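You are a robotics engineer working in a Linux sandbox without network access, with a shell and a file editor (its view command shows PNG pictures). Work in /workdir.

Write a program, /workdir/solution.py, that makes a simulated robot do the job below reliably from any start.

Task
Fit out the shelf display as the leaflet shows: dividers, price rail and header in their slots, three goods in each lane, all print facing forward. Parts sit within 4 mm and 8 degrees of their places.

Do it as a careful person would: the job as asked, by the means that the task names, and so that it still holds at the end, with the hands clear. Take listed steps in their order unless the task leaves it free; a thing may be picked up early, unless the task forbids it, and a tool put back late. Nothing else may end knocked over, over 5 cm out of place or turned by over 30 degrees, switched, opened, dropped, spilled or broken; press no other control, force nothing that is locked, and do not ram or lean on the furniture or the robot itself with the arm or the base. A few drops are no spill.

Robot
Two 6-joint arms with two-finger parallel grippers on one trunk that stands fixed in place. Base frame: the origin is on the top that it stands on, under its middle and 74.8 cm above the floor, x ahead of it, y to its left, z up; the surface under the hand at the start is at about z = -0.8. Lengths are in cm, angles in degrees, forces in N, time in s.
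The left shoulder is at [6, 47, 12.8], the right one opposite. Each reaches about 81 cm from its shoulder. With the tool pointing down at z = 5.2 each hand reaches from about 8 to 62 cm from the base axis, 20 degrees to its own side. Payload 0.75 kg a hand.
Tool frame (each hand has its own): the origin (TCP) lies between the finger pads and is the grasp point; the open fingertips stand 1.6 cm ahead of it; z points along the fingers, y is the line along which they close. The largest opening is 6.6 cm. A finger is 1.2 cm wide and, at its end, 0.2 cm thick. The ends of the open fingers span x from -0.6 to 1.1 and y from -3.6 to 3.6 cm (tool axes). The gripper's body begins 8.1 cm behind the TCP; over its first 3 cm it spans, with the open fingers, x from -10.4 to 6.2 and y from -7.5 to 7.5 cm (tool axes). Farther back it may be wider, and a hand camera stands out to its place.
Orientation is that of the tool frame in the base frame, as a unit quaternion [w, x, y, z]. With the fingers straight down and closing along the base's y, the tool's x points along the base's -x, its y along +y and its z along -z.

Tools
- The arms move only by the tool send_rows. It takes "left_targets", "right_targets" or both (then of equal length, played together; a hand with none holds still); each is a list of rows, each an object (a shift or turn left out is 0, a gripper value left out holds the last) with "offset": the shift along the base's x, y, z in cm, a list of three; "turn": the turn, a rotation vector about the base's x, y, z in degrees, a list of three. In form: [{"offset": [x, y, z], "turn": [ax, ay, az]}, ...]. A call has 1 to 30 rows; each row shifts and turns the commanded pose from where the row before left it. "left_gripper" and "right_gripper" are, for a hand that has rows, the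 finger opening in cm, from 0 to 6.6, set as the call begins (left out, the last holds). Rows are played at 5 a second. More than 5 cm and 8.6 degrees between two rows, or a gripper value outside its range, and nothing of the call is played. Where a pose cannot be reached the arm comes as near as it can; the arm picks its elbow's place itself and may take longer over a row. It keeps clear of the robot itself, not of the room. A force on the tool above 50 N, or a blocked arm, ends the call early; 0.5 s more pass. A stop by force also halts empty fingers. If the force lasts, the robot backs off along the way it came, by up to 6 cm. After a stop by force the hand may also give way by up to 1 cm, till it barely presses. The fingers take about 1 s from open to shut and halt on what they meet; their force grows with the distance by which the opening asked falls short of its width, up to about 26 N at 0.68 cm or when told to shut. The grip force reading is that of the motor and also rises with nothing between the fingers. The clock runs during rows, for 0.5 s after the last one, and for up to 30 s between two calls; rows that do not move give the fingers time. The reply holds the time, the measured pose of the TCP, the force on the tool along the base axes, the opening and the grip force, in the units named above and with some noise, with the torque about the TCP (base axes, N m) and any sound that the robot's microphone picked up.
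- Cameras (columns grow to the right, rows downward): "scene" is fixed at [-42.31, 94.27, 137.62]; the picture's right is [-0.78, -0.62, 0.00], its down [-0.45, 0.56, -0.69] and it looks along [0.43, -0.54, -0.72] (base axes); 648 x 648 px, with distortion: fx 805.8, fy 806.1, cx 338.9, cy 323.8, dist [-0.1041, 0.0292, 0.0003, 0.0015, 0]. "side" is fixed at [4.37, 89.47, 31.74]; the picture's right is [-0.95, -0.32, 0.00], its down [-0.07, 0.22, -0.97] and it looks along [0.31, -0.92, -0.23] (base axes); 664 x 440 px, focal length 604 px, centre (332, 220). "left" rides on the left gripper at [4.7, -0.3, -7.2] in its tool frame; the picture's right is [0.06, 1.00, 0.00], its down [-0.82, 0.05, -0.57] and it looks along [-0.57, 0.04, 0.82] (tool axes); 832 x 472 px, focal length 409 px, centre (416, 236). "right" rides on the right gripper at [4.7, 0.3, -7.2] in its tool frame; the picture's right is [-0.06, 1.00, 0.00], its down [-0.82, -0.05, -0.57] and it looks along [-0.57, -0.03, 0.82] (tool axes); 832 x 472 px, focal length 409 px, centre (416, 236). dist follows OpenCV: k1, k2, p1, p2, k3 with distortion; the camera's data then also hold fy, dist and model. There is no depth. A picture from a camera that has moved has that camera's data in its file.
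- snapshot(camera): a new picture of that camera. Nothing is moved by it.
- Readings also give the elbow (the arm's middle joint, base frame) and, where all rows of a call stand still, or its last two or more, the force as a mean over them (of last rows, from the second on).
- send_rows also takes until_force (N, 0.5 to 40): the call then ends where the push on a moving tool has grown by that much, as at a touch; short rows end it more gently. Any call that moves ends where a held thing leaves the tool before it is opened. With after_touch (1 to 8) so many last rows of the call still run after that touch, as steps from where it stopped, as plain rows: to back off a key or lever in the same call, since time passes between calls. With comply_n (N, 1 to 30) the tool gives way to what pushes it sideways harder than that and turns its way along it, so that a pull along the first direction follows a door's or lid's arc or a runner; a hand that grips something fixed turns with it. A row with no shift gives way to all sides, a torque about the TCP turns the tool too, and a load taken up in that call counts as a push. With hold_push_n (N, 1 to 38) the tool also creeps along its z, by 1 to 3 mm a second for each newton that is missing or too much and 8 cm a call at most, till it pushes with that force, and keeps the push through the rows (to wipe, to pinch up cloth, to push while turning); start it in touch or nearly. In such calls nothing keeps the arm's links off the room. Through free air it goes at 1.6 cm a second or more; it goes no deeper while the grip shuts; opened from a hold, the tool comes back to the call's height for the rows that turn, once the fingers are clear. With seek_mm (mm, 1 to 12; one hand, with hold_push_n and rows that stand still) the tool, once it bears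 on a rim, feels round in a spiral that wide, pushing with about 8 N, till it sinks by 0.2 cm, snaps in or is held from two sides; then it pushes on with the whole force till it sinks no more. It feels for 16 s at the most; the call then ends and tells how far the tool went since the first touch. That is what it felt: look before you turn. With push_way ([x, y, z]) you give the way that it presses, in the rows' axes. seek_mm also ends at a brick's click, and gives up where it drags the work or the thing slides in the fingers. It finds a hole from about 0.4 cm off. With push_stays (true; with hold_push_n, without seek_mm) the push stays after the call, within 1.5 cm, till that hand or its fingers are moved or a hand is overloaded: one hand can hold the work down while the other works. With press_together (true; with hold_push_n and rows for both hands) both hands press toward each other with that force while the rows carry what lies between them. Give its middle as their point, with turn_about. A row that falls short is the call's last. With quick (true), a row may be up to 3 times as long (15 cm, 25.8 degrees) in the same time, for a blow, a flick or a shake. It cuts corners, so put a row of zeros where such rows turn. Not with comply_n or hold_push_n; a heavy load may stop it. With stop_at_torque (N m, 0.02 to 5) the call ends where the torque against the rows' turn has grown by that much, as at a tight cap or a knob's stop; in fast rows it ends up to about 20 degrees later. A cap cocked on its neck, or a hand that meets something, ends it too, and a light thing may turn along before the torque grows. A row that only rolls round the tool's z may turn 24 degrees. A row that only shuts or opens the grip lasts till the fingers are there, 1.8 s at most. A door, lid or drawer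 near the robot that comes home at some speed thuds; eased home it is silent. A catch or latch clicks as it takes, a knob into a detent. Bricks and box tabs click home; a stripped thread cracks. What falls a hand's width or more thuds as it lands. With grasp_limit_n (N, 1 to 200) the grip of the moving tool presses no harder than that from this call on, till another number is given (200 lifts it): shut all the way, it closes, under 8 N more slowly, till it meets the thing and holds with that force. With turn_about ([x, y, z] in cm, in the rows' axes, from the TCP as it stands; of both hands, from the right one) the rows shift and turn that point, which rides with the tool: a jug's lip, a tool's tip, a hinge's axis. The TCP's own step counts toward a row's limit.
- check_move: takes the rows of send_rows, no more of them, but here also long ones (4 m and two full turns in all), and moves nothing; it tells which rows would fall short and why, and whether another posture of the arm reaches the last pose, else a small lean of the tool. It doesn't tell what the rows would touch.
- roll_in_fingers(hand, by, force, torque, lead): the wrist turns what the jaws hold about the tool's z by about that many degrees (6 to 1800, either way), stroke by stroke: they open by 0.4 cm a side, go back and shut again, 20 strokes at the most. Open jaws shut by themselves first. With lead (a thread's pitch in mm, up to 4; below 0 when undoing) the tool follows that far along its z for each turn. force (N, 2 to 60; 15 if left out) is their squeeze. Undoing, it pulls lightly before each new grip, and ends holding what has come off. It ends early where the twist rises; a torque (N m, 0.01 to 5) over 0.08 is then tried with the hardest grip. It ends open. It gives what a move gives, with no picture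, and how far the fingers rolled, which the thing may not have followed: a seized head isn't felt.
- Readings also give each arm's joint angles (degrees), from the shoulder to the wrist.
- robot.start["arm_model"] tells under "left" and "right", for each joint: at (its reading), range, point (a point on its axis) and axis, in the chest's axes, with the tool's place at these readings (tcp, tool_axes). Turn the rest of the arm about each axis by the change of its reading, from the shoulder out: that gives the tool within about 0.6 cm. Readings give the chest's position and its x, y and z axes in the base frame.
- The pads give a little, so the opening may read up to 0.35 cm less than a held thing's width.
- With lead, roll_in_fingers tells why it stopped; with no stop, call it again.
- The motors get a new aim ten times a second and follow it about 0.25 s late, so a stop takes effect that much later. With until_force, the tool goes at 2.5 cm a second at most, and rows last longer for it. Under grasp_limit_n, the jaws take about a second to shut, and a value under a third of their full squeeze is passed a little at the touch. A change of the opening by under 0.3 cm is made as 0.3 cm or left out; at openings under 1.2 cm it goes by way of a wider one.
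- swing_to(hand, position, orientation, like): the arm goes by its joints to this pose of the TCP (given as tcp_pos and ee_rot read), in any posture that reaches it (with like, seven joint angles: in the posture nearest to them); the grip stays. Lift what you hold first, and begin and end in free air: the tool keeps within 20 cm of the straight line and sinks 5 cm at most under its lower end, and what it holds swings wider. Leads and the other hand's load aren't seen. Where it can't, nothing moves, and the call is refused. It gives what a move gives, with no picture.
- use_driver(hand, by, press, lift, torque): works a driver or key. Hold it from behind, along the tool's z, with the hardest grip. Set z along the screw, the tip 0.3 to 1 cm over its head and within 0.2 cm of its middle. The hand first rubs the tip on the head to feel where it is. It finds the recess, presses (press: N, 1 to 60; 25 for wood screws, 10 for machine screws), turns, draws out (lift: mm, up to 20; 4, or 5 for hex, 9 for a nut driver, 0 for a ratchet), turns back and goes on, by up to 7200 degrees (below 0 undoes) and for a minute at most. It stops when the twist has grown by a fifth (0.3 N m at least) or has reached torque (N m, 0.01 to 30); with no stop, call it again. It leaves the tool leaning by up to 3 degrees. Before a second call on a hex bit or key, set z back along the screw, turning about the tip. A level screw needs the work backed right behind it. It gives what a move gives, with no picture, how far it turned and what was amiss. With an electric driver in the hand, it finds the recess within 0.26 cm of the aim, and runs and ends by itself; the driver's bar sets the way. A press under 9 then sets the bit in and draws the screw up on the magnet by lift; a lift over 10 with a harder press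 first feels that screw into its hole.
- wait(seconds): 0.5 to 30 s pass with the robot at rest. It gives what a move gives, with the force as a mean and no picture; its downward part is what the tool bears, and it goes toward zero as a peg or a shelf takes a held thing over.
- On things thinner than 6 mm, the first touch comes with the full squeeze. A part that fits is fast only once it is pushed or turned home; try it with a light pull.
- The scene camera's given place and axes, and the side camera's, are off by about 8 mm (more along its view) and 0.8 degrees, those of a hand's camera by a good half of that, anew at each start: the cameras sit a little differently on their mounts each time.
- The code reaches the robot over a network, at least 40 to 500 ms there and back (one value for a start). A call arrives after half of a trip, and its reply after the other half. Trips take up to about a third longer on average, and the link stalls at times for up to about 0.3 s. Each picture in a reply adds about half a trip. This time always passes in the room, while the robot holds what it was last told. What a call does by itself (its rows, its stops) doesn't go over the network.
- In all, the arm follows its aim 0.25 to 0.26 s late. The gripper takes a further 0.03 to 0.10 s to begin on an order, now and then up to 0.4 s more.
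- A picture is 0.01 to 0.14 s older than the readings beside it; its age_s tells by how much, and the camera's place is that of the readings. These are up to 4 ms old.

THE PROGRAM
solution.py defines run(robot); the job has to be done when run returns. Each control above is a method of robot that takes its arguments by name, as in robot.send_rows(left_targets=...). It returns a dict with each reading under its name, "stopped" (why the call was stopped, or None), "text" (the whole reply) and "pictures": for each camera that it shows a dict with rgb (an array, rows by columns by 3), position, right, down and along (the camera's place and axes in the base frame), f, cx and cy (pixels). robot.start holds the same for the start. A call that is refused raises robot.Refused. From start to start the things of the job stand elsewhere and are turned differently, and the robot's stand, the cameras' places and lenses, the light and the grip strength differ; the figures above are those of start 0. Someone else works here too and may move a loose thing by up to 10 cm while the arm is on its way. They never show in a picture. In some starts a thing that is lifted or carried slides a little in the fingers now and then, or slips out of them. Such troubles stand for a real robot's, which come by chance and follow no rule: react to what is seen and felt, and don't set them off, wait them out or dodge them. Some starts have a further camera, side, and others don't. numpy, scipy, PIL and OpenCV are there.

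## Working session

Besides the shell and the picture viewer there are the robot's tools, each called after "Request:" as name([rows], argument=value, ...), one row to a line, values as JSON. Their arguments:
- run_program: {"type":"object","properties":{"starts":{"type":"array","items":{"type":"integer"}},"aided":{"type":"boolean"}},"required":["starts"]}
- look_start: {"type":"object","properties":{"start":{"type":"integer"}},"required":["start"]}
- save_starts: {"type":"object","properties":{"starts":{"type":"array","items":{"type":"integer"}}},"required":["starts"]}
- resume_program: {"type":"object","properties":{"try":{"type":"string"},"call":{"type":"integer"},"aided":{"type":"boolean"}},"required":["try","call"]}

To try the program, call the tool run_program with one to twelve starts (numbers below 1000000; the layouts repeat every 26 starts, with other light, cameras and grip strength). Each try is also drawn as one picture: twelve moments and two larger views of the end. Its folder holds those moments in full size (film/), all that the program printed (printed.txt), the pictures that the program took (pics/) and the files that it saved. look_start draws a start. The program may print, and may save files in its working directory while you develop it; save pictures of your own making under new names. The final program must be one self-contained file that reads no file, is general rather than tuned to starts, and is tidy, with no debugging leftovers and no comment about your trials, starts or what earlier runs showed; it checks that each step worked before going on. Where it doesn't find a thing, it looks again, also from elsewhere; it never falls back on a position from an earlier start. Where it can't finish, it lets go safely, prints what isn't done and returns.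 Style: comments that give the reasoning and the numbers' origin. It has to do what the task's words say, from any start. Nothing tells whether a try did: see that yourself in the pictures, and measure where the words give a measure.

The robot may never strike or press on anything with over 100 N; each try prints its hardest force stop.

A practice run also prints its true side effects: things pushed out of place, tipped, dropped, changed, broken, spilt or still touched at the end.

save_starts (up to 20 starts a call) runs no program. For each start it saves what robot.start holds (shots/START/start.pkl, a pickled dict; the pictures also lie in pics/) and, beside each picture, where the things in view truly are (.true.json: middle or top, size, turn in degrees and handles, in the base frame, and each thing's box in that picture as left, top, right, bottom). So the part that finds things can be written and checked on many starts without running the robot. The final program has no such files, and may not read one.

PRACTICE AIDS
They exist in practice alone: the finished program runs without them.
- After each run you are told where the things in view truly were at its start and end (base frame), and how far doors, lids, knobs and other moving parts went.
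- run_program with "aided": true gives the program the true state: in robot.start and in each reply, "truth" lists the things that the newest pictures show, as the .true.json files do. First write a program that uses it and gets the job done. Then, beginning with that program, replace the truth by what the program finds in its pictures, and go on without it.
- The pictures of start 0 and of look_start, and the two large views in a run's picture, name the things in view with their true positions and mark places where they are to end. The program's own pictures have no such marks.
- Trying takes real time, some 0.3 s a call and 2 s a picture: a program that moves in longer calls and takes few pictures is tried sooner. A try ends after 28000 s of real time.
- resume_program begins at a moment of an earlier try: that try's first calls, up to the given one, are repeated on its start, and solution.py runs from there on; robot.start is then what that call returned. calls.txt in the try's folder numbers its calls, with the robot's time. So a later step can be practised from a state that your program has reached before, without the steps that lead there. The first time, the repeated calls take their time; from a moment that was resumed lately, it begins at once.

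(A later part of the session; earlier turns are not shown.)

```bash
cd /workdir/dev; cat src/f_things.py src/g_scene.py
```

```text
# ---------------------------------------------------------------------------
# The parts: their shapes, and how their poses are read from pictures. A part's
# frame lies in the middle of its foot, z up, the print facing -x. Sizes are for
# scale 1 and were measured in pictures unrolled onto the parts' faces.
# ---------------------------------------------------------------------------

SAMPLES = 1200


def oval(half_x, half_y, label, power=2.0):
    """A rounded outline that has corners where a label ends, `label` degrees to either side of the front."""
    angles = np.radians(np.interp(np.arange(36), [0, 24, 36], [label - 180, 180 - label, 180 + label]))
    rays = np.c_[np.cos(angles), np.sin(angles)]
    return rays / norm(rays / [half_x, half_y], power, axis=1, keepdims=True)


def oblong(half_x, half_y):
    return np.array([(1, -1), (1, 1), (-1, 1), (-1, -1)]) * [half_x, half_y]


class Shape:
    """A skin stretched over level outlines, as samples of its faces and of its edges.

    `cover` tells, for a point of the skin, what share of it around there has the tint.
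    """

    def __init__(self, tint, levels, cover):
        self.tint = tint
        rings = np.array([np.c_[outline, np.full(len(outline), z)] for z, outline in levels])
        count, corners = rings.shape[1], rings.reshape(-1, 3)
        faces = [[k * count + n for k, n in ((low, a), (low, (a + 1) % count), (low + 1, (a + 1) % count), (low + 1, a))]
                 for low in range(len(rings) - 1) for a in range(count)]
        faces += [list(range(count))[::-1], list(range(len(corners) - count, len(corners)))]
        beside = {}
        for face in faces:
            middle = corners[face].mean(0)
            normal = unit(np.cross(*(corners[face[:2]] - middle)))
            beside.update({side: (middle, normal) for side in zip(face, np.roll(face, -1))})
        # Each edge is listed once for either face: point, tangent, then normal and cover of its own and the other face.
        rows = []
        for a, b in beside:
            samples = int(norm(corners[b] - corners[a]) / 0.45) + 1
            for row in along_edge(corners[b], corners[a], samples, 0.5 / samples):
                rows.append(np.concatenate([row, *([*normal, cover(*(0.98 * row[:3] + 0.02 * middle))]
                                                   for middle, normal in (beside[a, b], beside[b, a]))]))
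        self.edges = np.array(rows)
        triangles = np.array([(middle, corners[a], corners[b]) for (a, b), (middle, _) in beside.items()])
        if tint == WHITE:
            triangles = triangles[-count:]  # only the top of a white part stands out
        areas = np.cross(triangles[:, 1] - triangles[:, 0], triangles[:, 2] - triangles[:, 0])
        random, total = np.random.default_rng(0), np.cumsum(norm(areas, axis=1))
        picks = random.permutation(np.searchsorted(total, np.linspace(0, total[-1], SAMPLES // 2)))
        points = np.einsum("nk,nkd->nd", random.dirichlet([1, 1, 1], len(picks)), triangles[picks])
        # Each sample has a twin opposite, so that front and back are told apart by the very same spots.
        self.points, self.normals = (np.hstack([half, half * [-1, -1, 1]]).reshape(-1, 3)
                                     for half in (points, unit(areas[picks])))
        self.cover = np.array([cover(*point) for point in self.points])

    def outline(self, eye):
        """The edges that show from `eye`: points, tangents, and whether their inner side has the tint."""
        points, tangents, own, other = np.split(self.edges, [3, 6, 10], 1)
        sight = unit(eye - points)
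        facing, beyond = (own[:, :3] * sight).sum(1), (other[:, :3] * sight).sum(1)
        shows = (facing > 0) & (beyond <= 0)
        # Besides the silhouette there are the rim of the top and the border of a label.
        shows |= (facing > 0.15) & (beyond > 0.15) & (own[:, Z] > 0.9) & (other[:, Z] < 0.1)
        shows |= (facing > 0.25) & (beyond > 0.25) & (own[:, 3] > 0.9) & (other[:, 3] < 0.3)
        return points[shows], tangents[shows], own[shows, 3] > 0.4


CAN_LABEL, BOTTLE_LABEL = 62.7, 55.4


def box_cover(x, y, z):
    if x < -2.299:  # the front: a white wave under large white letters
        return 0.0 if z < 2.75 else 0.15 if 3.9 < z < 7.4 and abs(y) < 1.8 else 0.85
    return 0.0 if x > 2.299 and 0.65 < z < 3.65 and abs(y) < 2.15 else 1.0  # the back has a bar code


def can_cover(x, y, z):
    if 2.1 < z < 10.1 and np.degrees(np.arctan2(abs(y), -x)) < CAN_LABEL:
        return 0.5 if z < 4.3 else 0.15
    return float(z < 11.7)


def bottle_cover(x, y, z):
    return 0.1 if 3.2 < z < 7.65 and np.degrees(np.arctan2(abs(y), -x)) < BOTTLE_LABEL else float(z < 11.45)


def header_cover(x, y, z):
    return 0.35 if x < -0.149 and 13.7 < z < 16.3 and abs(y) < 8.8 else 1.0  # a line of white letters


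def grasps(along, heights, spins, width, cost):
    """Grasps as rows of the pads' y and z, the hand's spin and tilt, the width between the pads and a cost.

    The hand tilts about the line along which the pads close, so they stay flat on the part.
    """
    y, z, spin, tilt = grid(along, heights, spins, np.arange(-90, 91, 10))
    return np.c_[y, z, spin, tilt, np.full(len(y), width), cost + (y / 6)**2]


class Kind:
    """What is the same for all parts of one sort."""

    def __init__(self, name, count, shape, blocks, grasp_rows):
        self.name, self.count, self.shape = name, count, shape
        self.blocks = np.array(blocks, float)  # each: z range, half sizes in x and y, rounding
        self.bottom, self.height = self.blocks[0, 0], self.blocks[-1, 1]
        self.grasps = np.vstack(grasp_rows)


def panel(name, count, tint, length, height, tab_length, grasp_rows, cover=lambda x, y, z: 1.0):
    shape = Shape(tint, [(z, oblong(0.15, length / 2)) for z in (0, height)], cover)
    return Kind(name, count, shape, [(-tab_length, height, 0.15, length / 2, 0)], grasp_rows)


FACES, SIDES, AROUND = (90, -90), (0, 180), np.arange(0, 360, 15)
DIVIDER = panel("divider", 4, WHITE, 15.4, 5.0, 1.1, [grasps(np.linspace(-6, 6, 7), [3.4], FACES, 0.3, 0)])
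RAIL = panel("price rail", 1, YELLOW, 20.4, 2.8, 1.1, [grasps(np.linspace(-8.8, 8.8, 9), [1.7], FACES, 0.3, 0)])
HEADER = panel("header", 1, RED, 20.4, 17.0, 3.0, [grasps(np.linspace(-8, 8, 9), [15.2], FACES, 0.3, 0)], header_cover)
BOX = Kind("box", 3, Shape(BLUE, [(z, oblong(2.3, 2.6)) for z in (0, 10)], box_cover), [(0, 10, 2.3, 2.6, 0)],
           [grasps([0], [7.3], SIDES, 5.2, 0), grasps([0], [7.3], FACES, 4.6, 0),
            grasps([0], [5, 8.5], SIDES, 5.2, 0.7), grasps([0], [5, 8.5], FACES, 4.6, 0.7)])
CAN = Kind("can", 3, Shape(ORANGE, [(z, oval(2.34, 2.34, CAN_LABEL)) for z in (0.25, 4.3, 10.1)]
                           + [(z, oval(2.4, 2.4, CAN_LABEL)) for z in (11.7, 11.97)], can_cover),
           [(0, 12, 2.4, 2.4, 2.4)], [grasps([0], [9.7], AROUND, 4.8, 0), grasps([0], [6, 10.6], AROUND, 4.8, 0.7)])
BOTTLE = Kind("bottle", 3, Shape(GREEN, [(z, oval(2.23, 2.43, BOTTLE_LABEL, 3)) for z in (0.2, 3.2, 7.65, 8.7)]
                                 + [(z, oval(1.33, 1.33, BOTTLE_LABEL)) for z in (11.45, 13.35)], bottle_cover),
              [(0, 9.2, 2.25, 2.45, 1.5), (9.2, 10.8, 1.9, 2.0, 1.6), (10.8, 14.2, 1.33, 1.33, 1.33)],
              [grasps([0], [7.4], SIDES, 4.9, 0), grasps([0], [7.4], FACES, 4.5, 0), grasps([0], [12.5], AROUND, 2.65, 3)])
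PANELS, GOODS = (DIVIDER, RAIL, HEADER), (BOX, CAN, BOTTLE)

# How far a pose may be from where it is thought to be. Each row is a likely step: a shift, then a turn.
STANDING = np.diag([1.5, 1.5, 0.15, 0.05, 0.05, 15])
SLOTTED = np.diag([1, 1, 0.2, 0.2, 1, 5])
MEASURED = np.diag([0.3, 0.3, 0.05, 0.05, 0.1, 1])


def held(hold):
    """The same for a part in the fingers, which can slide and swivel between the pads but do little else."""
    pads = inverse(hold) @ shift(*PAD)
    axes = pads[:3, :3].T
    steps = np.block([[axes, 0 * axes], [np.radians(np.cross(origin(pads), axes)), axes]])
    return np.diag([0.7, 0.15, 0.7, 0.7, 7, 1.5]) @ steps


class Thing:
    def __init__(self, kind, pose, scale):
        self.kind, self.pose, self.scale = kind, pose, scale

    def solids(self, pose=None):
        pose = self.pose if pose is None else pose
        return [Solid.spanning(pose, (-a, a), (-b, b), (low, high), rounding)
                for low, high, a, b, rounding in self.kind.blocks * self.scale]

    def balls(self, pose):
        return np.vstack([solid.balls() for solid in self.solids(pose)])

    def grasps(self):
        """The tool's poses in the thing's frame, the widths between the pads and the costs."""
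        y, z, spin, tilt, width, cost = self.kind.grasps.T
        poses = shift(0, y * self.scale, z * self.scale) @ turn(Z, spin) @ turn(Y, 180 - tilt) @ shift(*-PAD)
        return poses, width * self.scale, cost

    def points(self, count=40, pose=None):
        return place(self.pose if pose is None else pose, self.kind.shape.points[:count] * self.scale)

    def outline(self, pose):
        """A few dozen points along the thing's edges."""
        edges = self.kind.shape.edges
        return place(pose, edges[::len(edges) // 30, :3] * self.scale)

    def matcher(self, views, screens, slack=0.0):
        """A function that tells for poses, from -1 to 1, how well the colours in the views bear them out.

        Without `slack` the poses are to be near the present one. With it they may be anywhere,
        and count as right if they are within about that many cm.
        """
        shape = self.kind.shape
        cover = shape.cover.clip(0.1, 0.9)
        # Log odds against a background that has the tint in one pixel of ten.
        plain, tinted = np.log([(1 - cover) / 0.9, cover / 0.1]) / np.log(9)
        evidence = []
        for view in views:
            # What is hidden is judged once, on a coarse net of rays.
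            rows, columns = np.mgrid[6:view.lens.size[1]:12, 6:view.lens.size[0]:12]
            rays = view.lens.rays(np.c_[columns.ravel(), rows.ravel()])
            ends = place(view.pose, rays * (100 if slack else norm(self.points().mean(0) - origin(view.pose))))
            like = cv2.dilate(view.tinted(shape.tint), np.ones([2 * int(slack * view.lens.focal[0] / 70) + 1] * 2))
            clear = cv2.resize(np.float32(view.sees(ends, screens).reshape(rows.shape)), like.shape[::-1])
            evidence.append((view, like, clear * view.area[::2, ::2]))

        def match(poses, count):
            points, normals = self.points(count, poses), shape.normals[:count] @ np.swapaxes(poses[..., :3, :3], -1, -2)
            total, weight = 0, np.full(points.shape[:-1], 1e-6)
            for view, like, clear in evidence:
                column, row = np.moveaxis(np.clip(view.project(points) + 0.5, 0, view.lens.size - 1).astype(int) // 2, -1, 0)
                # Seen at a glancing angle, a face mirrors the room and loses its colour.
                shown = clear[row, column] * np.maximum((unit(origin(view.pose) - points) * normals).sum(-1) - 0.15, 0)**2
                total, weight = total + shown * like[row, column], weight + shown
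            known = np.minimum(8 * weight, 1)
            return (known * (plain[:count] + (tinted - plain)[:count] * total / weight)).sum(-1) / (known.sum(-1) + 0.1 * count)

        return match

    def edges_in(self, view, screens, reach):
        camera = inverse(self.pose) @ view.pose
        points, tangents, tinted = self.kind.shape.outline(origin(camera) / self.scale)
        seen = view.sees(place(self.pose, points * self.scale), screens)
        points, tangents, tinted = points[seen] * self.scale, tangents[seen], tinted[seen, None]
        if len(points) < 8:
            return None
        tint = self.kind.shape.tint

        def strength(profiles):
            light = profiles.min(-1) + 1
            like = np.where(tinted & (tint != WHITE), likeness(profiles, tint),
                            likeness(profiles, WHITE) * light / light.max(1, keepdims=True))
            return norm(slope(profiles), axis=-1) / 2.5 * np.roll(like, 3, 1) * (1 - 0.6 * np.roll(like, -3, 1))

        pixels = reach * view.lens.focal[0] / norm(points - origin(camera), axis=1).mean()
        return Edges(view, points, *view.find_edges(camera, points, tangents, max(round(pixels), 2), strength))

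    def fit(self, views, spread, screens, farthest=0.7):
        """Move the thing's edges onto those in the views, up to `farthest` cm off. Gives the share that agree."""
        prior, step, agreement = self.pose, np.zeros(6), 0.0
        for reach in np.geomspace(farthest, 0.15, 3 + int(2 * farthest)):
            found = [edges for view in views if (edges := self.edges_in(view, screens, reach))]
            if not found:
                break
            cameras = [inverse(prior) @ edges.view.pose for edges in found]
            depths = np.concatenate([norm(edges.points - origin(camera), axis=1) / edges.view.lens.focal[0]
                                     for edges, camera in zip(found, cameras)])

            def misfit(six):
                back = inverse(motion(six @ spread))
                return depths * np.concatenate([edges.misfit(back @ camera) for edges, camera in zip(found, cameras)])

            off = misfit(step)
            slopes = np.array([misfit(step + nudge) - off for nudge in 1e-3 * np.eye(6)]) / 1e-3
            for _ in range(4):  # Gauss-Newton steps, with less weight on stray edges
                weighted = slopes / (1 + (4 * off / reach) ** 2) / 0.12**2
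                step -= np.linalg.solve(weighted @ slopes.T + np.eye(6), weighted @ off + step)
                off = misfit(step)
            self.pose = prior @ motion(step @ spread)
            agreement = (np.abs(off) < 0.13).sum() / sum(edges.sought for edges in found)
        return agreement

    def locate(self, views, spread, screens, spins=(0,)):
        """Find the pose from a rough one, by colours and then by edges, trying it spun by each of the angles.

        Gives how well it fits, from 0 to 1, and by how much that beats the best pose that faces another way.
        """
        views = sorted(views, key=lambda view: -view.sees(self.points(), screens).mean()
                       / norm(origin(view.pose) - origin(self.pose)))[:6]
        screens = [solid for solid in screens
                   if any(solid.grown(2).hides(origin(view.pose), self.points()).any() for view in views)]
        match = self.matcher(views, screens)
        trials = []
        for rough in self.pose @ turn(Z, np.array(spins)):
            self.pose = climb(match, rough, spread)
            agreement = self.fit(views, spread, screens, 1.8 if self.kind is HEADER else 0.7)
            trials.append(((agreement + 2 * match(self.pose, SAMPLES)) / 3, self.pose))
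        merit, self.pose = max(trials, key=lambda trial: trial[0])
        return merit, merit - max([0] + [other for other, pose in trials if norm(rotation_between(pose, self.pose)) > 20])


def climb(match, pose, spread):
    """A pose near the given one that matches well, by ever narrower random trials."""
    mean, width, random = np.zeros(6), 0.6, np.random.default_rng(0)
    for _ in range(4):
        steps = np.vstack([mean, mean + width * random.normal(size=(60, 6))])
        trials = shift(*(steps @ spread)[:, :3].T)
        trials[:, :3, :3] = Rotation.from_rotvec((steps @ spread)[:, 3:], degrees=True).as_matrix()
        best = steps[np.argsort(0.002 * (steps**2).sum(1) - match(pose @ trials, 150))[:8]]
        mean, width = best[0], 0.7 * best.std(0) + 0.25 * width
    return pose @ motion(mean @ spread)


# ---------------------------------------------------------------------------
# What is known of the room. The bench's frame is the display's, let down onto the table.
# ---------------------------------------------------------------------------

# Where to search, as x and y ranges on the bench: goods stand to the right and in front, racks to the left.
GOODS_ZONE, RACK_ZONE = ((-37, 34), (-56, 17)), ((-14, 20), (17, 43))
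LEAFLET_LEAN = 28.0


class Scene:
    def __init__(self, arms):
        self.arms, self.things = arms, []
        self.display, self.scale = shift(34, -3, 1.2), 1.0  # only where to look first: between the arms
        base = np.eye(4)
        self.robot = [Solid.spanning(base, (-5.5, 5.5), (-5.5, 5.5), (0, 12), 5.0),
                      Solid.spanning(base, (-30, 3), (-6, 6), (12, 90), 2.0)]
        for arm in arms:
            foot = shift(*arm.shoulder[:2])
            self.robot += [Solid.spanning(foot, (-20, 7.5), (-7.5, 7.5), (0, 8.5), 7.0),
                           Solid.spanning(foot, (-21, 10.5), (-10.5, 10.5), (-1, 1.2))]
        # Until the display is found, the arms stay above and inside of anything the bench may hold.
        self.bounds = [Solid.spanning(base, (27, 70), (-40, 45), (-5, 21.5)),
                       Solid.spanning(base, (-10, 70), (-38, 38), (-5, 15.5)),
                       Solid.spanning(base, (51, 90), (-45, 30), (-5, 29)),
                       Solid.spanning(base, (62, 90), (-90, 90), (-5, 90)),
                       Solid.spanning(base, (-40, 20), (-70, -55), (31, 90))]
        self.unexplored, self.fittings, self.goods_layer = [], [], []

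    @property
    def bench(self):
        return self.display @ shift(z=-BASE_THICKNESS * self.scale)

    def furnish(self):
        """Lay out the room around the display; the base is screwed to the middle of the table."""
        display, bench, scale = self.display, self.bench, self.scale
        deep, wide = np.multiply(BASE_HALF, scale)
        self.bounds = [Solid.spanning(bench, (-40, 40), (-60, 60), (-5, 0)),       # table
                       Solid.spanning(bench, (36, 60), (-90, 90), (0, 90)),        # back wall
                       Solid.spanning(bench, (-60, 60), (-90, -59), (0, 90)),      # right wall
                       Solid.spanning(bench, (-90, -16), (-70, -56), (30, 90))]    # the sign on it
        self.goods_layer = [Solid.spanning(bench, *GOODS_ZONE, (0, BOTTLE.height * scale))]
        self.unexplored = [*self.goods_layer,
                           Solid.spanning(bench, (-16, 16), (15, 42), (0, 8)),
                           Solid.spanning(bench, (9, 15), (16, 42), (0, 21 * scale)),
                           Solid.spanning(bench @ shift(11.5) @ turn(Y, LEAFLET_LEAN), (0, 12), (-31, 28), (0, 33))]
        # A hair lower than they are, so that they don't hide the foot of what stands on them.
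        self.fittings = [Solid.spanning(display, (-deep, deep), (-wide, wide), (-2, -0.1)),
                         Solid.spanning(display, *np.multiply([(7.8, 9.4), (-9, 9), (0, BACK_BAR_HEIGHT - 0.1)], scale))]

    def other(self, arm):
        return self.arms[1 - self.arms.index(arm)]

    def holder(self, thing):
        return next((arm for arm in self.arms if arm.load is thing), None)

    def parts(self, *left_out):
        return [solid for thing in self.things if thing not in left_out for solid in thing.solids()]

    def screens(self, *left_out):
        """What can be in the way of a look, the arms apart."""
        return self.robot + self.fittings + self.parts(*left_out)

    def obstacles(self, *left_out):
        return self.bounds + self.unexplored + self.screens(*left_out)

    def around(self, arm):
        """All that the arm has to keep clear of."""
        return self.obstacles(arm.load) + self.other(arm).solids()
```

```bash
cd /workdir/dev; cat src/h_move.py src/i_find.py
```

```text
# ---------------------------------------------------------------------------
# Getting about: routes that keep clear of everything, and places to look from.
# ---------------------------------------------------------------------------

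MARGIN = 1.6  # a moving arm strays about a centimetre from its path
SWAY = np.array([0.8, 0.8, 0.6, 0.5, 0.5, 0.45])  # about how many cm the hand moves for a degree of each joint
PARKED = {"left": np.array([-10, 5, 65, 0, 100, 0.0]), "right": np.array([10, 5, 65, 0, 100, 0.0])}  # high, to the side


def travel(first, second):
    return norm((second - first) * SWAY, axis=-1)


class Mover:
    def __init__(self, scene):
        self.scene, self.random = scene, np.random.default_rng(0)

    def waypoints(self, arm, ends, count):
        """Postures between and above the two ends."""
        tools = arm.tool_at(ends)
        share = self.random.uniform(-0.1, 1.1, (count, 1)).clip(0, 1)
        stray = self.random.normal(size=(count, 6)) * self.random.uniform(0, 1, (count, 1))
        rise = self.random.uniform(0, 24, count)
        poses = turn(Z, 70 * stray[:, 3]) @ tools[(share[:, 0] > self.random.uniform(size=count)).astype(int)]
        poses[:, :3, 3] = origin(tools[0]) + share * (origin(tools[1]) - origin(tools[0])) + stray[:, :3] * [10, 10, 0]
        raised = shift(z=np.array([3, 6, 10, 14, 18]))[:, None] @ tools
        backed = tools @ shift(z=-np.array([4, 8, 13]))[:, None]
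        poses = np.concatenate([*raised, *backed, shift(z=rise) @ poses])
        mixed = ends[0] + share * (ends[1] - ends[0]) + 20 * stray - np.outer(rise, [0, 1, 0, 0, 0, 0])
        return np.vstack([arm.joints_for(poses), mixed[::2]])

    def route(self, arm, goal, solids):
        """Postures that lead to `goal`, or None: A* over random waypoints, each leg checked when it comes up."""
        ends = np.array([arm.joints, goal])
        load = arm.load_balls
        tight = arm.rooms(ends, solids, arm.gap, load)
        upward = arm.tool_at(ends)[:, 2, :3]

        def allowed(joints, tipping):
            # Near an end that is itself in a tight spot, less than the margin has to do.
            gone = np.sqrt(np.cumsum(((joints[:, None] - ends) * SWAY)**2, -1))[..., [1, 2, 5]]
            needed = np.minimum(MARGIN, (tight - 0.2 + gone * [0.01, 0.04, 0.07]).min(1))
            fine = (arm.rooms(joints, solids, arm.gap, load) > needed).all(-1)
            if load is not None:  # tipping a load more than need be would twist it in the fingers
                tipped = norm(arm.tool_at(joints)[:, None, 2, :3] - upward, axis=-1).sum(1)
                fine &= tipped < norm(upward[0] - upward[1]) + tipping
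            return fine

        for count, tipping in ((0, 0.5), (80, 0.5), (80, 1.5), (300, 4)):
            nodes = self.waypoints(arm, ends, count)
            nodes = nodes[joint_room(nodes) > 2]
            nodes = np.vstack([ends, nodes[allowed(nodes, tipping)]]) if len(nodes) else ends
            apart = travel(nodes[:, None], nodes)
            queue, reached = [(0.0, 0.0, 0, 0)], {}
            for _ in range(60 + 5 * count):
                while queue and queue[0][2] in reached:
                    heapq.heappop(queue)
                if not queue:
                    break
                _, cost, node, before = heapq.heappop(queue)
                if not allowed(np.linspace(nodes[before], nodes[node], int(apart[before, node] / 1.5) + 2), tipping).all():
                    continue
                reached[node] = [*reached.get(before, []), nodes[node]]
                if node == 1:
                    return reached[node][1:]
                for other in set(range(len(nodes))) - set(reached):
                    further = cost + apart[node, other] + 4
                    heapq.heappush(queue, (further + 1.3 * apart[other, 1] + 4 * (other != 1), further, other, node))
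        return None

    def go(self, arm, goal):
        """Take the arm to a posture, over the goods if it can: one of them may have been moved unseen."""
        scene, other = self.scene, self.scene.other(arm)
        above = arm.room(np.array([arm.joints, goal]), scene.goods_layer, arm.gap, arm.load_balls).min() > 0.8
        route = self.route(arm, goal, scene.around(arm) + scene.goods_layer * int(above))
        if route is None and other.load is None and travel(goal, PARKED[arm.side]) > 0:
            self.park(other)
        route = route or self.route(arm, goal, scene.around(arm))
        if route is None:
            raise Setback(f"the {arm.side} arm finds no free way")
        for joints in route:
            arm.sweep(joints, 3.0 if arm.load is None else 2.2)

    def park(self, arm):
        if travel(arm.joints, PARKED[arm.side]) > 3:
            self.go(arm, PARKED[arm.side])

    def make_room(self, arm, tools):
        """Send the other arm away if it is near where this one is going to work."""
        other = self.scene.other(arm)
        if other.load is None and arm.room(arm.joints_for(tools), other.solids(), WIDEST, arm.load_balls).min() < FAR:
            self.park(other)

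    def viewpoint(self, arm, points, distance, elevation=(35, 85), azimuth=(0, 360), earlier=(), subject=None,
                  keep_off=(), haste=1.0):
        """The posture from which the camera best sees `points`, or None.

        The ranges say from where to look; directions other than those of the `earlier`
        views are preferred, and so is a short way there, the more the greater the `haste`.
        """
        count, centre = 4000, points.mean(0)
        spread = [self.random.uniform(*limits, count)
                  for limits in (azimuth, elevation, distance, (0, 360), (-20, 0), (-12, 12))]
        cameras = (shift(*centre) @ turn(Z, spread[0]) @ turn(Y, -90 - spread[1]) @ shift(z=-spread[2])
                   @ turn(Z, spread[3]) @ turn(X, spread[4]) @ turn(Y, spread[5]))
        joints = arm.joints_for(cameras @ inverse(arm.mount), passes=0)
        usable = np.flatnonzero(joint_room(joints) > 3)[:600]
        cameras, joints = cameras[usable], joints[usable]
        area = cv2.erode(arm.lens.free_area(arm.mount, arm.gap).astype(np.uint8), np.ones((31, 31))) > 0
        seen = arm.lens.within(area, arm.lens.project(cameras, points))
        seen &= in_sight([*self.scene.screens(subject), *self.scene.other(arm).solids(), *keep_off],
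                         origin(cameras)[:, None], points)
        fresh = np.full(len(joints), 0.9)
        for view in earlier:
            fresh = np.minimum(fresh, norm(unit(origin(cameras) - centre) - unit(origin(view.pose) - centre), axis=-1))
        score = 2 * seen.mean(1) + fresh - haste * travel(arm.joints, joints) / 250
        order = [k for k in np.argsort(-score) if seen[k].mean() > 0.25]
        solids = [*self.scene.around(arm), *self.scene.goods_layer, *keep_off]
        for first in range(0, len(order), 40):
            some = joints[order[first:first + 40]]
            free = arm.room(some, solids, arm.gap) > MARGIN + 0.6
            if free.any():
                return some[free.argmax()]
        return None

    def snap(self, arm):
        picture = arm.link.robot.snapshot(camera=arm.side)["pictures"][arm.side]
        return View(arm, picture, arm.gap, self.scene.other(arm).solids())

    def look(self, arm, points, distance, **wishes):
        """Go where the points can be seen and take a picture; a list of that one view, or of none."""
        if arm.gap < WIDEST - 0.4:
            arm.grip(WIDEST)
        for _ in range(2):
            joints = self.viewpoint(arm, points, distance, **wishes)
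            if joints is not None:
                with suppress(Setback):
                    self.go(arm, joints)
                    return [self.snap(arm)]
        return []


# ---------------------------------------------------------------------------
# Finding the display, the leaflet and the parts.
# ---------------------------------------------------------------------------

FAIR_FIT = 0.33  # parts fit their pictures by 0.4 to 0.9, look-alikes by less than 0.3
CLEAR_LEAD = 0.025  # about half of what print in plain view adds to the fit
SPINS = np.arange(0, 360, 30)


def warmth_step(views, screens, points, inward):
    """How much warmer in hue the pictures are just inside rows of points than just outside."""
    total, count = 0, 3
    for view in views:
        inner, outer = (view.colours(view.project(points + side * inward)) + 1 for side in (1, -1))
        step = inner @ [1, 0, -1] / inner.sum(-1) - outer @ [1, 0, -1] / outer.sum(-1)
        seen = view.sees(points, screens)
        total, count = total + (seen * np.clip(step, -0.04, 0.04)).sum(-1), count + seen.sum(-1)
    return total / count


def sight_leaflet(views, bench, screens):
    """The leaflet as a block, or None. It is a leaning card of cream paper on a bluish table."""
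    x, spin = grid(np.arange(10, 22, 0.25), np.arange(-8, 8.1))
    feet = bench @ shift(x) @ turn(Z, spin) @ turn(Y, LEAFLET_LEAN)
    steps = warmth_step(views, screens, place(feet, np.outer(np.arange(-12, 13), [0, 1, 0])), 0.3 * bench[:3, X])
    foot, clearest, ends = feet[steps.argmax()], [steps.max()], []
    for side in (-1, 1):
        y = side * np.arange(11, 34, 0.2)
        steps = warmth_step(views, screens, place(foot @ shift(y=y), np.outer(np.arange(1, 20), [0, 0, 1])),
                            -0.3 * side * foot[:3, Y])
        clearest.append(steps.max())
        ends.append(y[steps.argmax()])
    # The sheet has the proportions of A4. Its left end, away from all work, needn't be clear.
    width = np.clip(ends[1] - ends[0], 38, 46) if clearest[2] > 0.015 else 46
    return Solid.spanning(foot, (-0.2, 16), (ends[0] - 0.2, ends[0] + width), (0, 0.72 * width)) if min(clearest[:2]) > 0.015 else None


class Finder:
    def __init__(self, scene, mover):
        self.scene, self.mover = scene, mover

    def calibrate(self):
        """Look at the base from six sides with each hand. Gives the views."""
        scene, calibration = self.scene, Calibration(self.scene.arms)
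        for wanted, arm in itertools.product((2, 6), scene.arms):
            for _ in range(10):
                if len(calibration.slots[arm]) < wanted:
                    slots = place(scene.display, SLOTS[:, :3] * scene.scale)
                    for view in self.mover.look(arm, slots, (24, 45), elevation=(48, 88),
                                                earlier=calibration.views[arm], haste=wanted < 3):
                        calibration.add(view)
            if len(calibration.slots[arm]) < wanted - 1:
                raise Setback(f"the {arm.side} camera does not find the display's base")
            self.mover.park(arm)
            scene.display, scene.scale = calibration.solve()
            if all(calibration.slots.values()):  # one arm alone leaves the display some centimetres off
                scene.furnish()
        return list(itertools.chain(*calibration.views.values()))

    def survey(self):
        scene, (left, right) = self.scene, self.scene.arms
        views = self.calibrate()
        views = self.search((HEADER, RAIL, DIVIDER), RACK_ZONE, views, 3)
        for thing in scene.things:
            length = thing.kind.blocks[0, 3] * thing.scale - 0.6
            scene.fittings.append(Solid.spanning(thing.pose, (-2.2, 2.2), (-length, length), (-4, -0.15)))  # its rack
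        views = self.search((BOX, BOTTLE, CAN), GOODS_ZONE, views, 2)
        corner = place(scene.bench, np.stack(grid([14, 20], [-30, -22, -14, 0], [0, 10]), -1))
        for arm in (right, right, left, right, left):
            views += self.mover.look(arm, corner, (28, 45), azimuth=(120, 260), earlier=views[-3:])
            if leaflet := sight_leaflet(views, scene.bench, scene.screens()):
                scene.fittings.append(leaflet)
                scene.unexplored = []
                return
        raise Setback("the leaflet is not found")

    def missing(self, kind):
        return kind.count - sum(thing.kind is kind for thing in self.scene.things)

    def idle_arms(self, point):
        """The arms that hold nothing, the nearer one to the point first."""
        return sorted((arm for arm in self.scene.arms if arm.load is None), key=lambda arm: norm(arm.shoulder - point))

    def look(self, points, distance, **wishes):
        for arm in self.idle_arms(points.mean(0)):
            if views := self.mover.look(arm, points, distance, **wishes):
                return views
        return []

    def search(self, kinds, zone, views, times):
        """Look over the zone, each spot so many times and then more often, till no part of these kinds is missing."""
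        scene, views = self.scene, list(views)
        spots = place(scene.bench, np.stack(grid(*(np.arange(low + 2, high, 4) for low, high in zone), [5]), -1))
        spots = spots[room_among(scene.screens() + scene.unexplored[-1:], spots[:, None], 0) > 0]
        near = norm(spots[:, None] - spots, axis=-1) < 14
        tried = np.zeros(len(spots))
        for wanted in range(times, times + 4):
            for _ in range(10):
                need = np.maximum(wanted - tried - sum(view.sees(spots, scene.screens()) * 1 for view in views), 0)
                if (near @ need).max() < 6:
                    break
                patch = near[(near @ need).argmax()]
                tried += 0.3 * patch  # so that spots which nothing can see are given up
                views += self.look(spots[patch & (need > 0)], (26, 42), elevation=(45, 75), earlier=views[-3:])
            for kind in kinds:
                self.discover(kind, zone, views)
            if not any(map(self.missing, kinds)):
                return views
        raise Setback("not found: " + ", ".join(f"{self.missing(kind)} x {kind.name}" for kind in kinds if self.missing(kind)))

    def discover(self, kind, zone, views):
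        """Add to the scene the missing parts of this kind that the views show in the zone."""
        scene = self.scene
        if not self.missing(kind):
            return
        if kind in GOODS:
            poses = scene.bench @ shift(*grid(*(np.arange(*span, 1.5) for span in zone)))
        else:  # the racks hold the panels as high, and about the same way round, as the display does
            steps = (1.5, 0.4) if kind is DIVIDER else (0.4, 1.5)
            x, y, spin = grid(*(np.arange(*span, step) for span, step in zip(zone, steps)), np.arange(-6, 7, 3))
            poses = (scene.display @ shift(x, y, BACK_BAR_HEIGHT * scene.scale * (kind is HEADER))
                     @ turn(Z, spin + 90 * (kind is DIVIDER)))
        views = [view for view in views if view.sees(origin(poses[::7])).any()]
        scores = Thing(kind, poses[0], scene.scale).matcher(views, scene.screens(), 0.4)(poses, 40)
        for _ in range(self.missing(kind) + 3):
            taken = scene.parts()
            scores[room_among(taken, origin(poses)[:, None], 0) < 2] = 0
            if not self.missing(kind) or scores.max() < 0.2:
                break
            thing = Thing(kind, poses[scores.argmax()], scene.scale)
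            scores[room_among(thing.solids(), origin(poses)[:, None], 0) < 1] = 0
            if self.locate(thing, views)[0] > FAIR_FIT and room_among(taken, thing.points(), 0) > 0.1:
                scene.things.append(thing)

    def locate(self, thing, views):
        if thing.kind in GOODS:
            return thing.locate(views, STANDING, self.scene.screens(thing), SPINS)
        return thing.locate(views, SLOTTED, self.scene.screens(thing))

    def inspect(self, thing):
        """Measure a standing part afresh, from two sides or more until its front is certain."""
        views, known, merit = [], thing.pose, 0
        for attempt in range(5):
            front = heading(thing.pose) + 180
            azimuth = (front - 60, front + 60) if thing.kind in GOODS and attempt % 2 == 0 else (0, 360)
            fresh = self.look(thing.points(), (18, 34), elevation=(35, 65), azimuth=azimuth, earlier=views, subject=thing)
            views += fresh
            if fresh and len(views) > 1:
                thing.pose = known
                merit, lead = self.locate(thing, views)
                if merit < FAIR_FIT - 0.15 or merit > FAIR_FIT and lead > CLEAR_LEAD:
                    break
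        if merit < FAIR_FIT:
            thing.pose = known
            self.lose(thing)

    def lose(self, thing):
        """Search for a part that is not where it was, first nearby."""
        self.scene.things.remove(thing)
        x, y, _ = origin(inverse(self.scene.bench) @ thing.pose)
        try:
            self.search([thing.kind], ((x - 13, x + 13), (y - 13, y + 13)), [], 2)
        except Setback:
            self.search([thing.kind], GOODS_ZONE if thing.kind in GOODS else RACK_ZONE, [], 2)
        raise Setback(f"a {thing.kind.name} was not where it had been")
```

```bash
cd /workdir/dev; cat src/j_plan.py src/k_work.py src/l_job.py
```

```text
# ---------------------------------------------------------------------------
# Choosing grips. Where no one grip serves both for taking a part and for putting
# it in place, goods are set down and taken anew, and panels change hands in the air.
# ---------------------------------------------------------------------------

RISES = np.array([0, 4.5, 8, 12, 17.0])  # out of a slot, over a divider, and at last over all goods
BACK_OFF = 5.5  # takes the fingertips well clear of a panel
RELAY_COST = 3.0  # as much as a hand tilted by 60 degrees at both ends

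Grip = namedtuple("Grip", "arm grasp width cost")  # `grasp` is the tool's pose in the part's frame
Plan = namedtuple("Plan", "cost first station second", defaults=(np.inf, None, None, None))


def posture_costs(arm, tools, required, solids, gaps, strict=True):
    """What each column of tool poses costs the arm; infinite unless the first `required` poses can be had."""
    joints = arm.joints_for(tools, passes=1)
    reach = joint_room(joints)
    usable = np.flatnonzero((reach[:required] > 3 * strict).all(0))
    room = np.full(tools.shape[1], -1.0)
    if len(usable):
        room[usable] = arm.room(joints[:2, usable], solids, gaps[usable]).min(0) + 0.25 * (not strict)
    # Tilted with its camera on top, the hand still sees what it takes, so that way is the cheaper.
    tilt = (180 - lean(tools[0])) / np.where(tools[0, :, Z, X] > 0, 50, 28)
    costs = tilt**2 + 0.3 / np.maximum(room, 0.05) + 4 / np.maximum(reach[0], 1) + 0.6 * (reach < 2).sum(0)
    return np.where(room > 0.05, costs, np.inf)


class Planner:
    def __init__(self, scene):
        self.scene, self.random = scene, np.random.default_rng(1)

    def costs(self, thing, grips, poses, in_air=False, strict=True):
        """What it costs to take or leave the thing with each grip, at one pose or at one for each."""
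        scene, costs = self.scene, np.full(len(grips), np.inf)
        arms, grasps, widths, _ = map(np.array, zip(*grips))
        tools = poses @ grasps
        for arm in scene.arms:
            own = (arms == arm) & (in_air | (np.abs(tools[:, Z, Y]) < 0.15))
            if own.any() and in_air:
                costs[own] = posture_costs(arm, tools[own] @ shift(z=-np.array([[0], [BACK_OFF]])), 2,
                                           [solid.grown(MARGIN) for solid in scene.obstacles(thing) + scene.goods_layer],
                                           widths[own] + 4)
            elif own.any():
                costs[own] = posture_costs(arm, shift(z=RISES[:, None]) @ tools[own], 2 if thing.kind is HEADER else 3,
                                           scene.obstacles(thing), widths[own] + 0.8, strict)
        return costs

    def carrying(self, grips, starts, ends):
        """What it costs to carry the thing between these poses with each grip."""
        arms, grasps, _, _ = map(np.array, zip(*grips))
        costs = np.zeros(len(grips))
        for arm in set(arms):
            own = arms == arm
            costs[own] = travel(*(arm.joints_for((poses @ grasps)[own], passes=0) for poses in (starts, ends))) / 100
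        return np.nan_to_num(costs**2, nan=np.inf)

    def plan(self, thing, goal):
        """The cheapest way to get the thing to `goal`, from where it stands or as it is held."""
        every = [Grip(arm, *each) for arm in self.scene.arms for each in zip(*thing.grasps())]
        own = np.array([grip.cost for grip in every])
        # A panel goes into its slots best from an upright hand at its middle.
        care = 3 if thing.kind in PANELS else 1
        leaving = care * (own + self.costs(thing, every, goal))
        if holder := self.scene.holder(thing):
            firsts, taking = [holder.grip_used._replace(grasp=inverse(holder.hold))], np.zeros(1)
            direct = care * (firsts[0].cost + self.costs(thing, firsts, goal, strict=False))
        else:
            firsts, taking = every, own + self.costs(thing, every, thing.pose)
            direct = taking + leaving
        direct += self.carrying(firsts, thing.pose, goal)
        best = Plan(direct.min(), firsts[direct.argmin()])
        if best.cost > taking.min() + leaving.min() + RELAY_COST:
            best = min(best, self.relay(thing, goal, firsts, taking, every, leaving), key=lambda plan: plan.cost)
        return best

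    def relay(self, thing, goal, firsts, taking, seconds, leaving):
        """The cheapest of many random ways to change from one of the first grips to one of the second."""
        in_air, count = thing.kind in PANELS, 2500
        rows, columns = (np.argsort(costs)[:min(80, np.isfinite(costs).sum())] for costs in (taking, leaving))
        firsts, seconds = [firsts[k] for k in rows], [seconds[k] for k in columns]
        pairs = taking[rows, None] + leaving[columns]
        if in_air:
            arms, grasps, _, _ = map(np.array, zip(*seconds))
            balls = hand_balls(grasps, 3.0)
            for row, first in zip(pairs, firsts):
                row[(arms == first.arm) | (room_among(hand_solids(first.grasp, 3.0), *balls) < 0.8)] = np.inf
        if not np.isfinite(pairs).any():
            return Plan()
        odds = np.exp((pairs.min() - pairs.ravel()) / 1.5)
        row, column = np.divmod(self.random.choice(pairs.size, count, p=odds / odds.sum()), len(seconds))
        stations, costs = self.stations(thing, count)
        costs += RELAY_COST + pairs[row, column]
        for grips, chosen, end in ((firsts, row, thing.pose), (seconds, column, goal)):
            if (alive := np.isfinite(costs)).any():
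                some = [grips[k] for k in chosen[alive]]
                costs[alive] += 0.5 * self.costs(thing, some, stations[alive], in_air) + self.carrying(some, stations[alive], end)
        for k in np.argsort(costs)[:np.isfinite(costs).sum()]:
            plan = Plan(costs[k], firsts[row[k]], stations[k], seconds[column[k]])
            if not in_air or arms_apart(plan):
                return plan
        return Plan()

    def stations(self, thing, count):
        """Random poses for changing grips, and their costs: free spots of the table, or the air over it."""
        scene, uniform = self.scene, self.random.uniform
        if thing.kind in PANELS:
            poses = (scene.bench @ shift(uniform(-18, 4, count), uniform(-22, 26, count), uniform(18, 30, count))
                     @ turn(Z, uniform(0, 360, count)) @ turn(X, uniform(-35, 35, count)))
            balls = thing.balls(np.eye(4))
            room = room_among(scene.obstacles(thing) + scene.goods_layer, place(poses, balls[:, :3]), balls[:, 3])
            return poses, np.where(room > MARGIN + 0.5, (lean(poses) / 40)**2, np.inf)
        spots = scene.bench @ shift(uniform(-30, 12, 4 * count), uniform(-40, 30, 4 * count))
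        room = room_among(scene.screens(thing), place(spots, [[0, 0, 1], [0, 0, 8], [0, 0, 15]]), 3.5 + 1.5)
        best = np.argsort(-room)[:count]
        poses = spots[best] @ turn(Z, uniform(0, 360, count))
        way = norm(origin(poses) - origin(scene.bench), axis=-1)
        return poses, np.where(room[best] > 0, way / 30 - room[best] / FAR + 1, np.inf)


def arms_apart(plan):
    giver, taker = plan.first.arm, plan.second.arm
    joints = [grip.arm.joints_for(plan.station @ grip.grasp @ shift(z=-np.array([0, BACK_OFF]))) for grip in plan[1::2]]
    return all(taker.room(joints[1], giver.solids(posture, 3.0), 3.0).min() > 0.7 for posture in joints[0])


# ---------------------------------------------------------------------------
# Handling the parts.
# ---------------------------------------------------------------------------

SQUEEZE = {True: 200, False: 15}


class Worker:
    def __init__(self, scene, mover):
        self.scene, self.mover = scene, mover

    def overhead(self, arm, tool):
        """The tool pose straight above `tool` that is higher than the goods, or the highest that the arm can have."""
        scene, tools = self.scene, shift(z=np.arange(22.0)) @ tool
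        joints = np.nan_to_num(arm.joints_for(tools))
        rooms = arm.room(joints, scene.obstacles(arm.load), arm.gap)
        possible = np.cumprod((joint_room(joints) > 0) & (rooms > min(rooms[0], 1) - 0.4)).sum()
        centres, radii = hand_balls(tools, arm.gap, arm.load_balls)
        clear = np.minimum((centres[..., Z] - radii).min(-1) - origin(scene.bench)[Z] - BOTTLE.height * scene.scale,
                           room_among(scene.parts(arm.load), centres, radii))
        return tools[min(max(possible - 1, 0), (clear < MARGIN).sum())]

    def come_over(self, arm, tool):
        top = self.overhead(arm, tool)
        self.mover.make_room(arm, blend(tool, top, [0, 0.5, 1]))
        self.mover.go(arm, arm.joints_for(top))

    def rise(self, arm):
        """Lift the hand straight up, slowly as long as it is among other things."""
        start, top = arm.tool, self.overhead(arm, arm.tool)
        if stride(start, top) > 5:
            arm.glide(shift(z=4) @ start, 0.6, free=False)
        if stride(start, top) > 0:
            arm.glide(top, 1.5, free=False)

    def close_on(self, thing, grip):
        arm, before = grip.arm, grip.arm.gap
        arm.grip(0, grasp_limit_n=SQUEEZE[thing.kind in PANELS])
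        if not arm.grips(grip.width):
            arm.grip(before)
            raise Setback(f"the fingers found no hold on a {thing.kind.name}")
        arm.load, arm.hold, arm.grip_used = thing, inverse(grip.grasp), grip

    def recover(self):
        """After a setback, feel what the hands still hold and lift them clear."""
        arms = self.scene.arms
        arms[0].link.call("wait", seconds=1.5)  # fingers that have lost their load shut within this time
        for arm in arms:
            if arm.load is not None and not arm.grips(arm.grip_used.width):
                arm.load = None
        for arm in arms:
            with suppress(Setback):
                self.rise(arm)

    def last_look(self, arm, thing, spread):
        """Check from just before the thing that it is still there; this also cancels the arm's own error."""
        view, screens, known = self.mover.snap(arm), self.scene.screens(thing), thing.pose
        if view.sees(thing.points(), screens).mean() > 0.2:
            merit, _ = thing.locate([view], spread, screens)
            if merit < 0.1 or norm(origin(thing.pose) - origin(known)) > 0.9:
                thing.pose = known
                raise Setback(f"a {thing.kind.name} has moved")

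    def pick(self, thing, grip):
        arm = grip.arm
        if arm.gap < WIDEST - 0.2:
            arm.grip(WIDEST)
        tool = thing.pose @ grip.grasp
        self.come_over(arm, tool)
        height = thing.points(200)[:, Z].max() + 3.5 - origin(tool)[Z]
        if origin(arm.tool)[Z] > origin(tool)[Z] + height + 1:
            arm.glide(shift(z=height) @ tool, 1.5)
        self.last_look(arm, thing, MEASURED)
        tool = thing.pose @ grip.grasp
        if grip.width + 1.7 < WIDEST - 0.3:
            arm.grip(grip.width + 1.7)
        arm.settle(shift(z=min(height - 1, origin(arm.tool)[Z] - origin(tool)[Z])) @ tool, within=0.2)
        arm.settle(tool)
        self.close_on(thing, grip)
        self.rise(arm)

    def release(self, arm, pose):
        gap = arm.grip_used.width + (1.3 if arm.load.kind in PANELS else 0.7)
        arm.load.pose, arm.load = pose, None
        arm.grip(gap)

    def hand_over(self, thing, plan):
        giver, taker = plan.first.arm, plan.second.arm
        tool = plan.station @ inverse(giver.hold)
        self.mover.make_room(giver, tool[None])
        self.mover.go(giver, giver.joints_for(tool))
        views = [self.mover.snap(giver)] + self.watch(giver, thing.points(), [])
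        self.measure_hold(giver, views)
        self.mover.go(taker, taker.joints_for(thing.pose @ plan.second.grasp @ shift(z=-BACK_OFF)))
        self.last_look(taker, thing, MEASURED)
        taker.grip(2.0)
        taker.settle(thing.pose @ plan.second.grasp)
        self.close_on(thing, plan.second)
        self.release(giver, thing.pose)
        giver.glide(giver.tool @ shift(z=-BACK_OFF), 0.8, free=False)

    def watch(self, arm, points, tools):
        """Have the other hand look at the arm's load, from where it won't be in the way of these tool poses."""
        thing, other = arm.load, self.scene.other(arm)
        keep_off = [solid for tool in tools for solid in arm.solids(arm.joints_for(tool))]
        front = heading(thing.pose) + 180
        if thing.kind is DIVIDER and (other.shoulder - origin(thing.pose)) @ thing.pose[:3, X] > 0:
            front += 180
        for spread in (50, 180):
            if views := self.mover.look(other, points, (17, 36), elevation=(15, 60), azimuth=(front - spread, front + spread),
                                        subject=thing, keep_off=keep_off):
                return views
        return []

    def measure_hold(self, arm, views):
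        thing = arm.load
        merit, _ = thing.locate(views, held(arm.hold), self.scene.screens(thing))
        if merit > 0.2:
            arm.hold = inverse(arm.tool) @ thing.pose
        thing.pose = arm.tool @ arm.hold

    def bring(self, arm, goal, entry):
        """Carry the load to `entry`, above its goal, and measure how it sits in the hand. Gives the arms that see it."""
        thing = arm.load
        self.come_over(arm, shift(z=origin(goal)[Z] - origin(entry)[Z]) @ entry @ inverse(arm.hold))
        arm.glide(entry @ inverse(arm.hold), 1.5)
        tool = goal @ inverse(arm.hold)
        views = self.watch(arm, np.vstack([thing.points(20), thing.outline(goal)]), [tool, self.overhead(arm, tool)])
        views.append(self.mover.snap(arm))
        self.measure_hold(arm, views)
        return [view.arm for view in views]

    def put(self, arm, pose, within=0.12):
        arm.settle(pose @ inverse(arm.hold), origin(arm.hold), within)

    def set_down(self, arm, goal, ahead):
        """Stand the load at `goal`, coming down `ahead` cm before it to keep off the row behind."""
        watchers = self.bring(arm, goal, goal @ shift(-ahead, 0, 7.5))
        self.put(arm, goal @ shift(-0.3 * ahead, 0, 5.8), 0.2)  # just over the dividers
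        self.put(arm, goal @ shift(z=3.5))  # just over the price rail
        arm.glide(goal @ shift(z=0.8) @ inverse(arm.hold))
        self.measure_hold(arm, [self.mover.snap(each) for each in watchers])
        self.put(arm, goal @ shift(z=0.4))
        arm.glide(goal @ shift(z=-0.15) @ inverse(arm.hold), 0.3, free=False)
        self.release(arm, goal)
        self.rise(arm)

    def insert(self, arm, goal):
        """Push a panel's tabs into their slots; their bevelled tips forgive about 2 mm."""
        thing = arm.load
        tab = -thing.kind.bottom * thing.scale
        # It comes down a little aside: a divider ends 1 mm before the back bar, and the others pass the dividers' ends.
        aside = self.scene.display[:3, X] * (1 if thing.kind is HEADER else -1)
        watchers = self.bring(arm, goal, shift(*0.6 * aside) @ goal @ shift(z=tab + 1.7))
        for across in (0, 0, 0.15, -0.15, 0.3, -0.3):
            self.put(arm, shift(*0.45 * aside) @ goal @ shift(across, 0, tab + 0.6), 0.2)
            self.put(arm, goal @ shift(across, 0, tab + 0.35), 0.08)
            arm.glide(goal @ shift(across, 0, tab - 0.75) @ inverse(arm.hold), 0.2, free=False)
            if difference(goal, thing.pose)[Z] < tab - 0.3:
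                break
            arm.glide(shift(z=1.2) @ arm.tool, 0.5, free=False)
            self.measure_hold(arm, [self.mover.snap(each) for each in watchers])
        else:
            raise Setback(f"the tabs of the {thing.kind.name} miss their slots")
        for press in (0.5, 1.0, 1.5):  # the arm presses with some 15 N for each cm that it is kept from its aim
            arm.glide(goal @ shift(z=-press) @ inverse(arm.hold), 0.3, free=False)
            self.measure_hold(arm, [self.mover.snap(each) for each in watchers])
            if standing_out(thing, goal) < 0.2:
                break
        if standing_out(thing, goal) > 0.6:
            raise Setback(f"the {thing.kind.name} does not go into its slots")
        arm.glide(arm.tool, free=False)
        self.release(arm, thing.pose)
        self.rise(arm)


def standing_out(panel, goal):
    """How far the higher end of the panel is above its place."""
    return (panel.outline(panel.pose) - panel.outline(goal))[:, Z].max()


# ---------------------------------------------------------------------------
# The job, in the leaflet's order.
# ---------------------------------------------------------------------------

ROWS = (5.13, 0.0, -5.13)  # three goods share a divider's length
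# The can goes in last in each row: the fingers reach it over its lower neighbours, but not them past it.
LANES = ((BOX, -LANE), (BOTTLE, LANE), (CAN, 0.0))
# Each step: the kind of part, then x, y, z and heading of its place in the display.
STEPS = ([(DIVIDER, 0, y, 0, 90) for y in DIVIDER_LINES] + [(RAIL, RAIL_LINE, 0, 0, 0)]
         + [(kind, x, y, 0, 0) for x in ROWS for kind, y in LANES] + [(HEADER, HEADER_LINE, 0, BACK_BAR_HEIGHT, 0)])


class Job:
    def __init__(self, robot):
        link = Link(robot)
        self.scene = Scene([Arm(link, "left"), Arm(link, "right")])
        self.mover, self.planner = Mover(self.scene), Planner(self.scene)
        self.finder, self.worker = Finder(self.scene, self.mover), Worker(self.scene, self.mover)
        self.done = {}  # the part that each finished step has put in place

    def goal(self, step):
        return self.scene.display @ shift(*np.multiply(step[1:4], self.scene.scale)) @ turn(Z, step[4])

    def choose(self, kind, goal):
        spare = [thing for thing in self.scene.things if thing.kind is kind and thing not in self.done.values()]
        for thing in spare:
            if self.scene.holder(thing) or norm(origin(thing.pose) - origin(goal)) < 3:
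                return thing
        return min(spare, key=lambda thing: self.planner.plan(thing, goal).cost) if len(spare) > 1 else spare[0]

    def advance(self, step):
        """Bring a part for this step one stage nearer to its place."""
        kind, goal = step[0], self.goal(step)
        thing = self.choose(kind, goal)
        for _ in range(8):
            arm = self.scene.holder(thing)
            if arm is None:
                self.finder.inspect(thing)
                off = difference(goal, thing.pose)
                if norm(off[:3]) < 0.27 and norm(off[3:]) < 5:
                    self.done[step] = thing
                    return
            plan = self.planner.plan(thing, goal)
            if not np.isfinite(plan.cost):
                raise Setback(f"no way to get a {kind.name} to its place")
            if arm is None:
                self.worker.pick(thing, plan.first)
            elif plan.second is None:
                self.worker.insert(arm, goal) if kind in PANELS else self.worker.set_down(arm, goal, 2.0)
            elif kind in PANELS:
                self.worker.hand_over(thing, plan)
            else:
                self.worker.set_down(arm, plan.station, 0.0)
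        raise Setback(f"the {kind.name} does not stay in its place")

    def persist(self, action, *arguments):
        """Try the action again after each setback, ten times at most."""
        for _ in range(9):
            try:
                return action(*arguments)
            except Setback:
                self.worker.recover()
        return action(*arguments)
```

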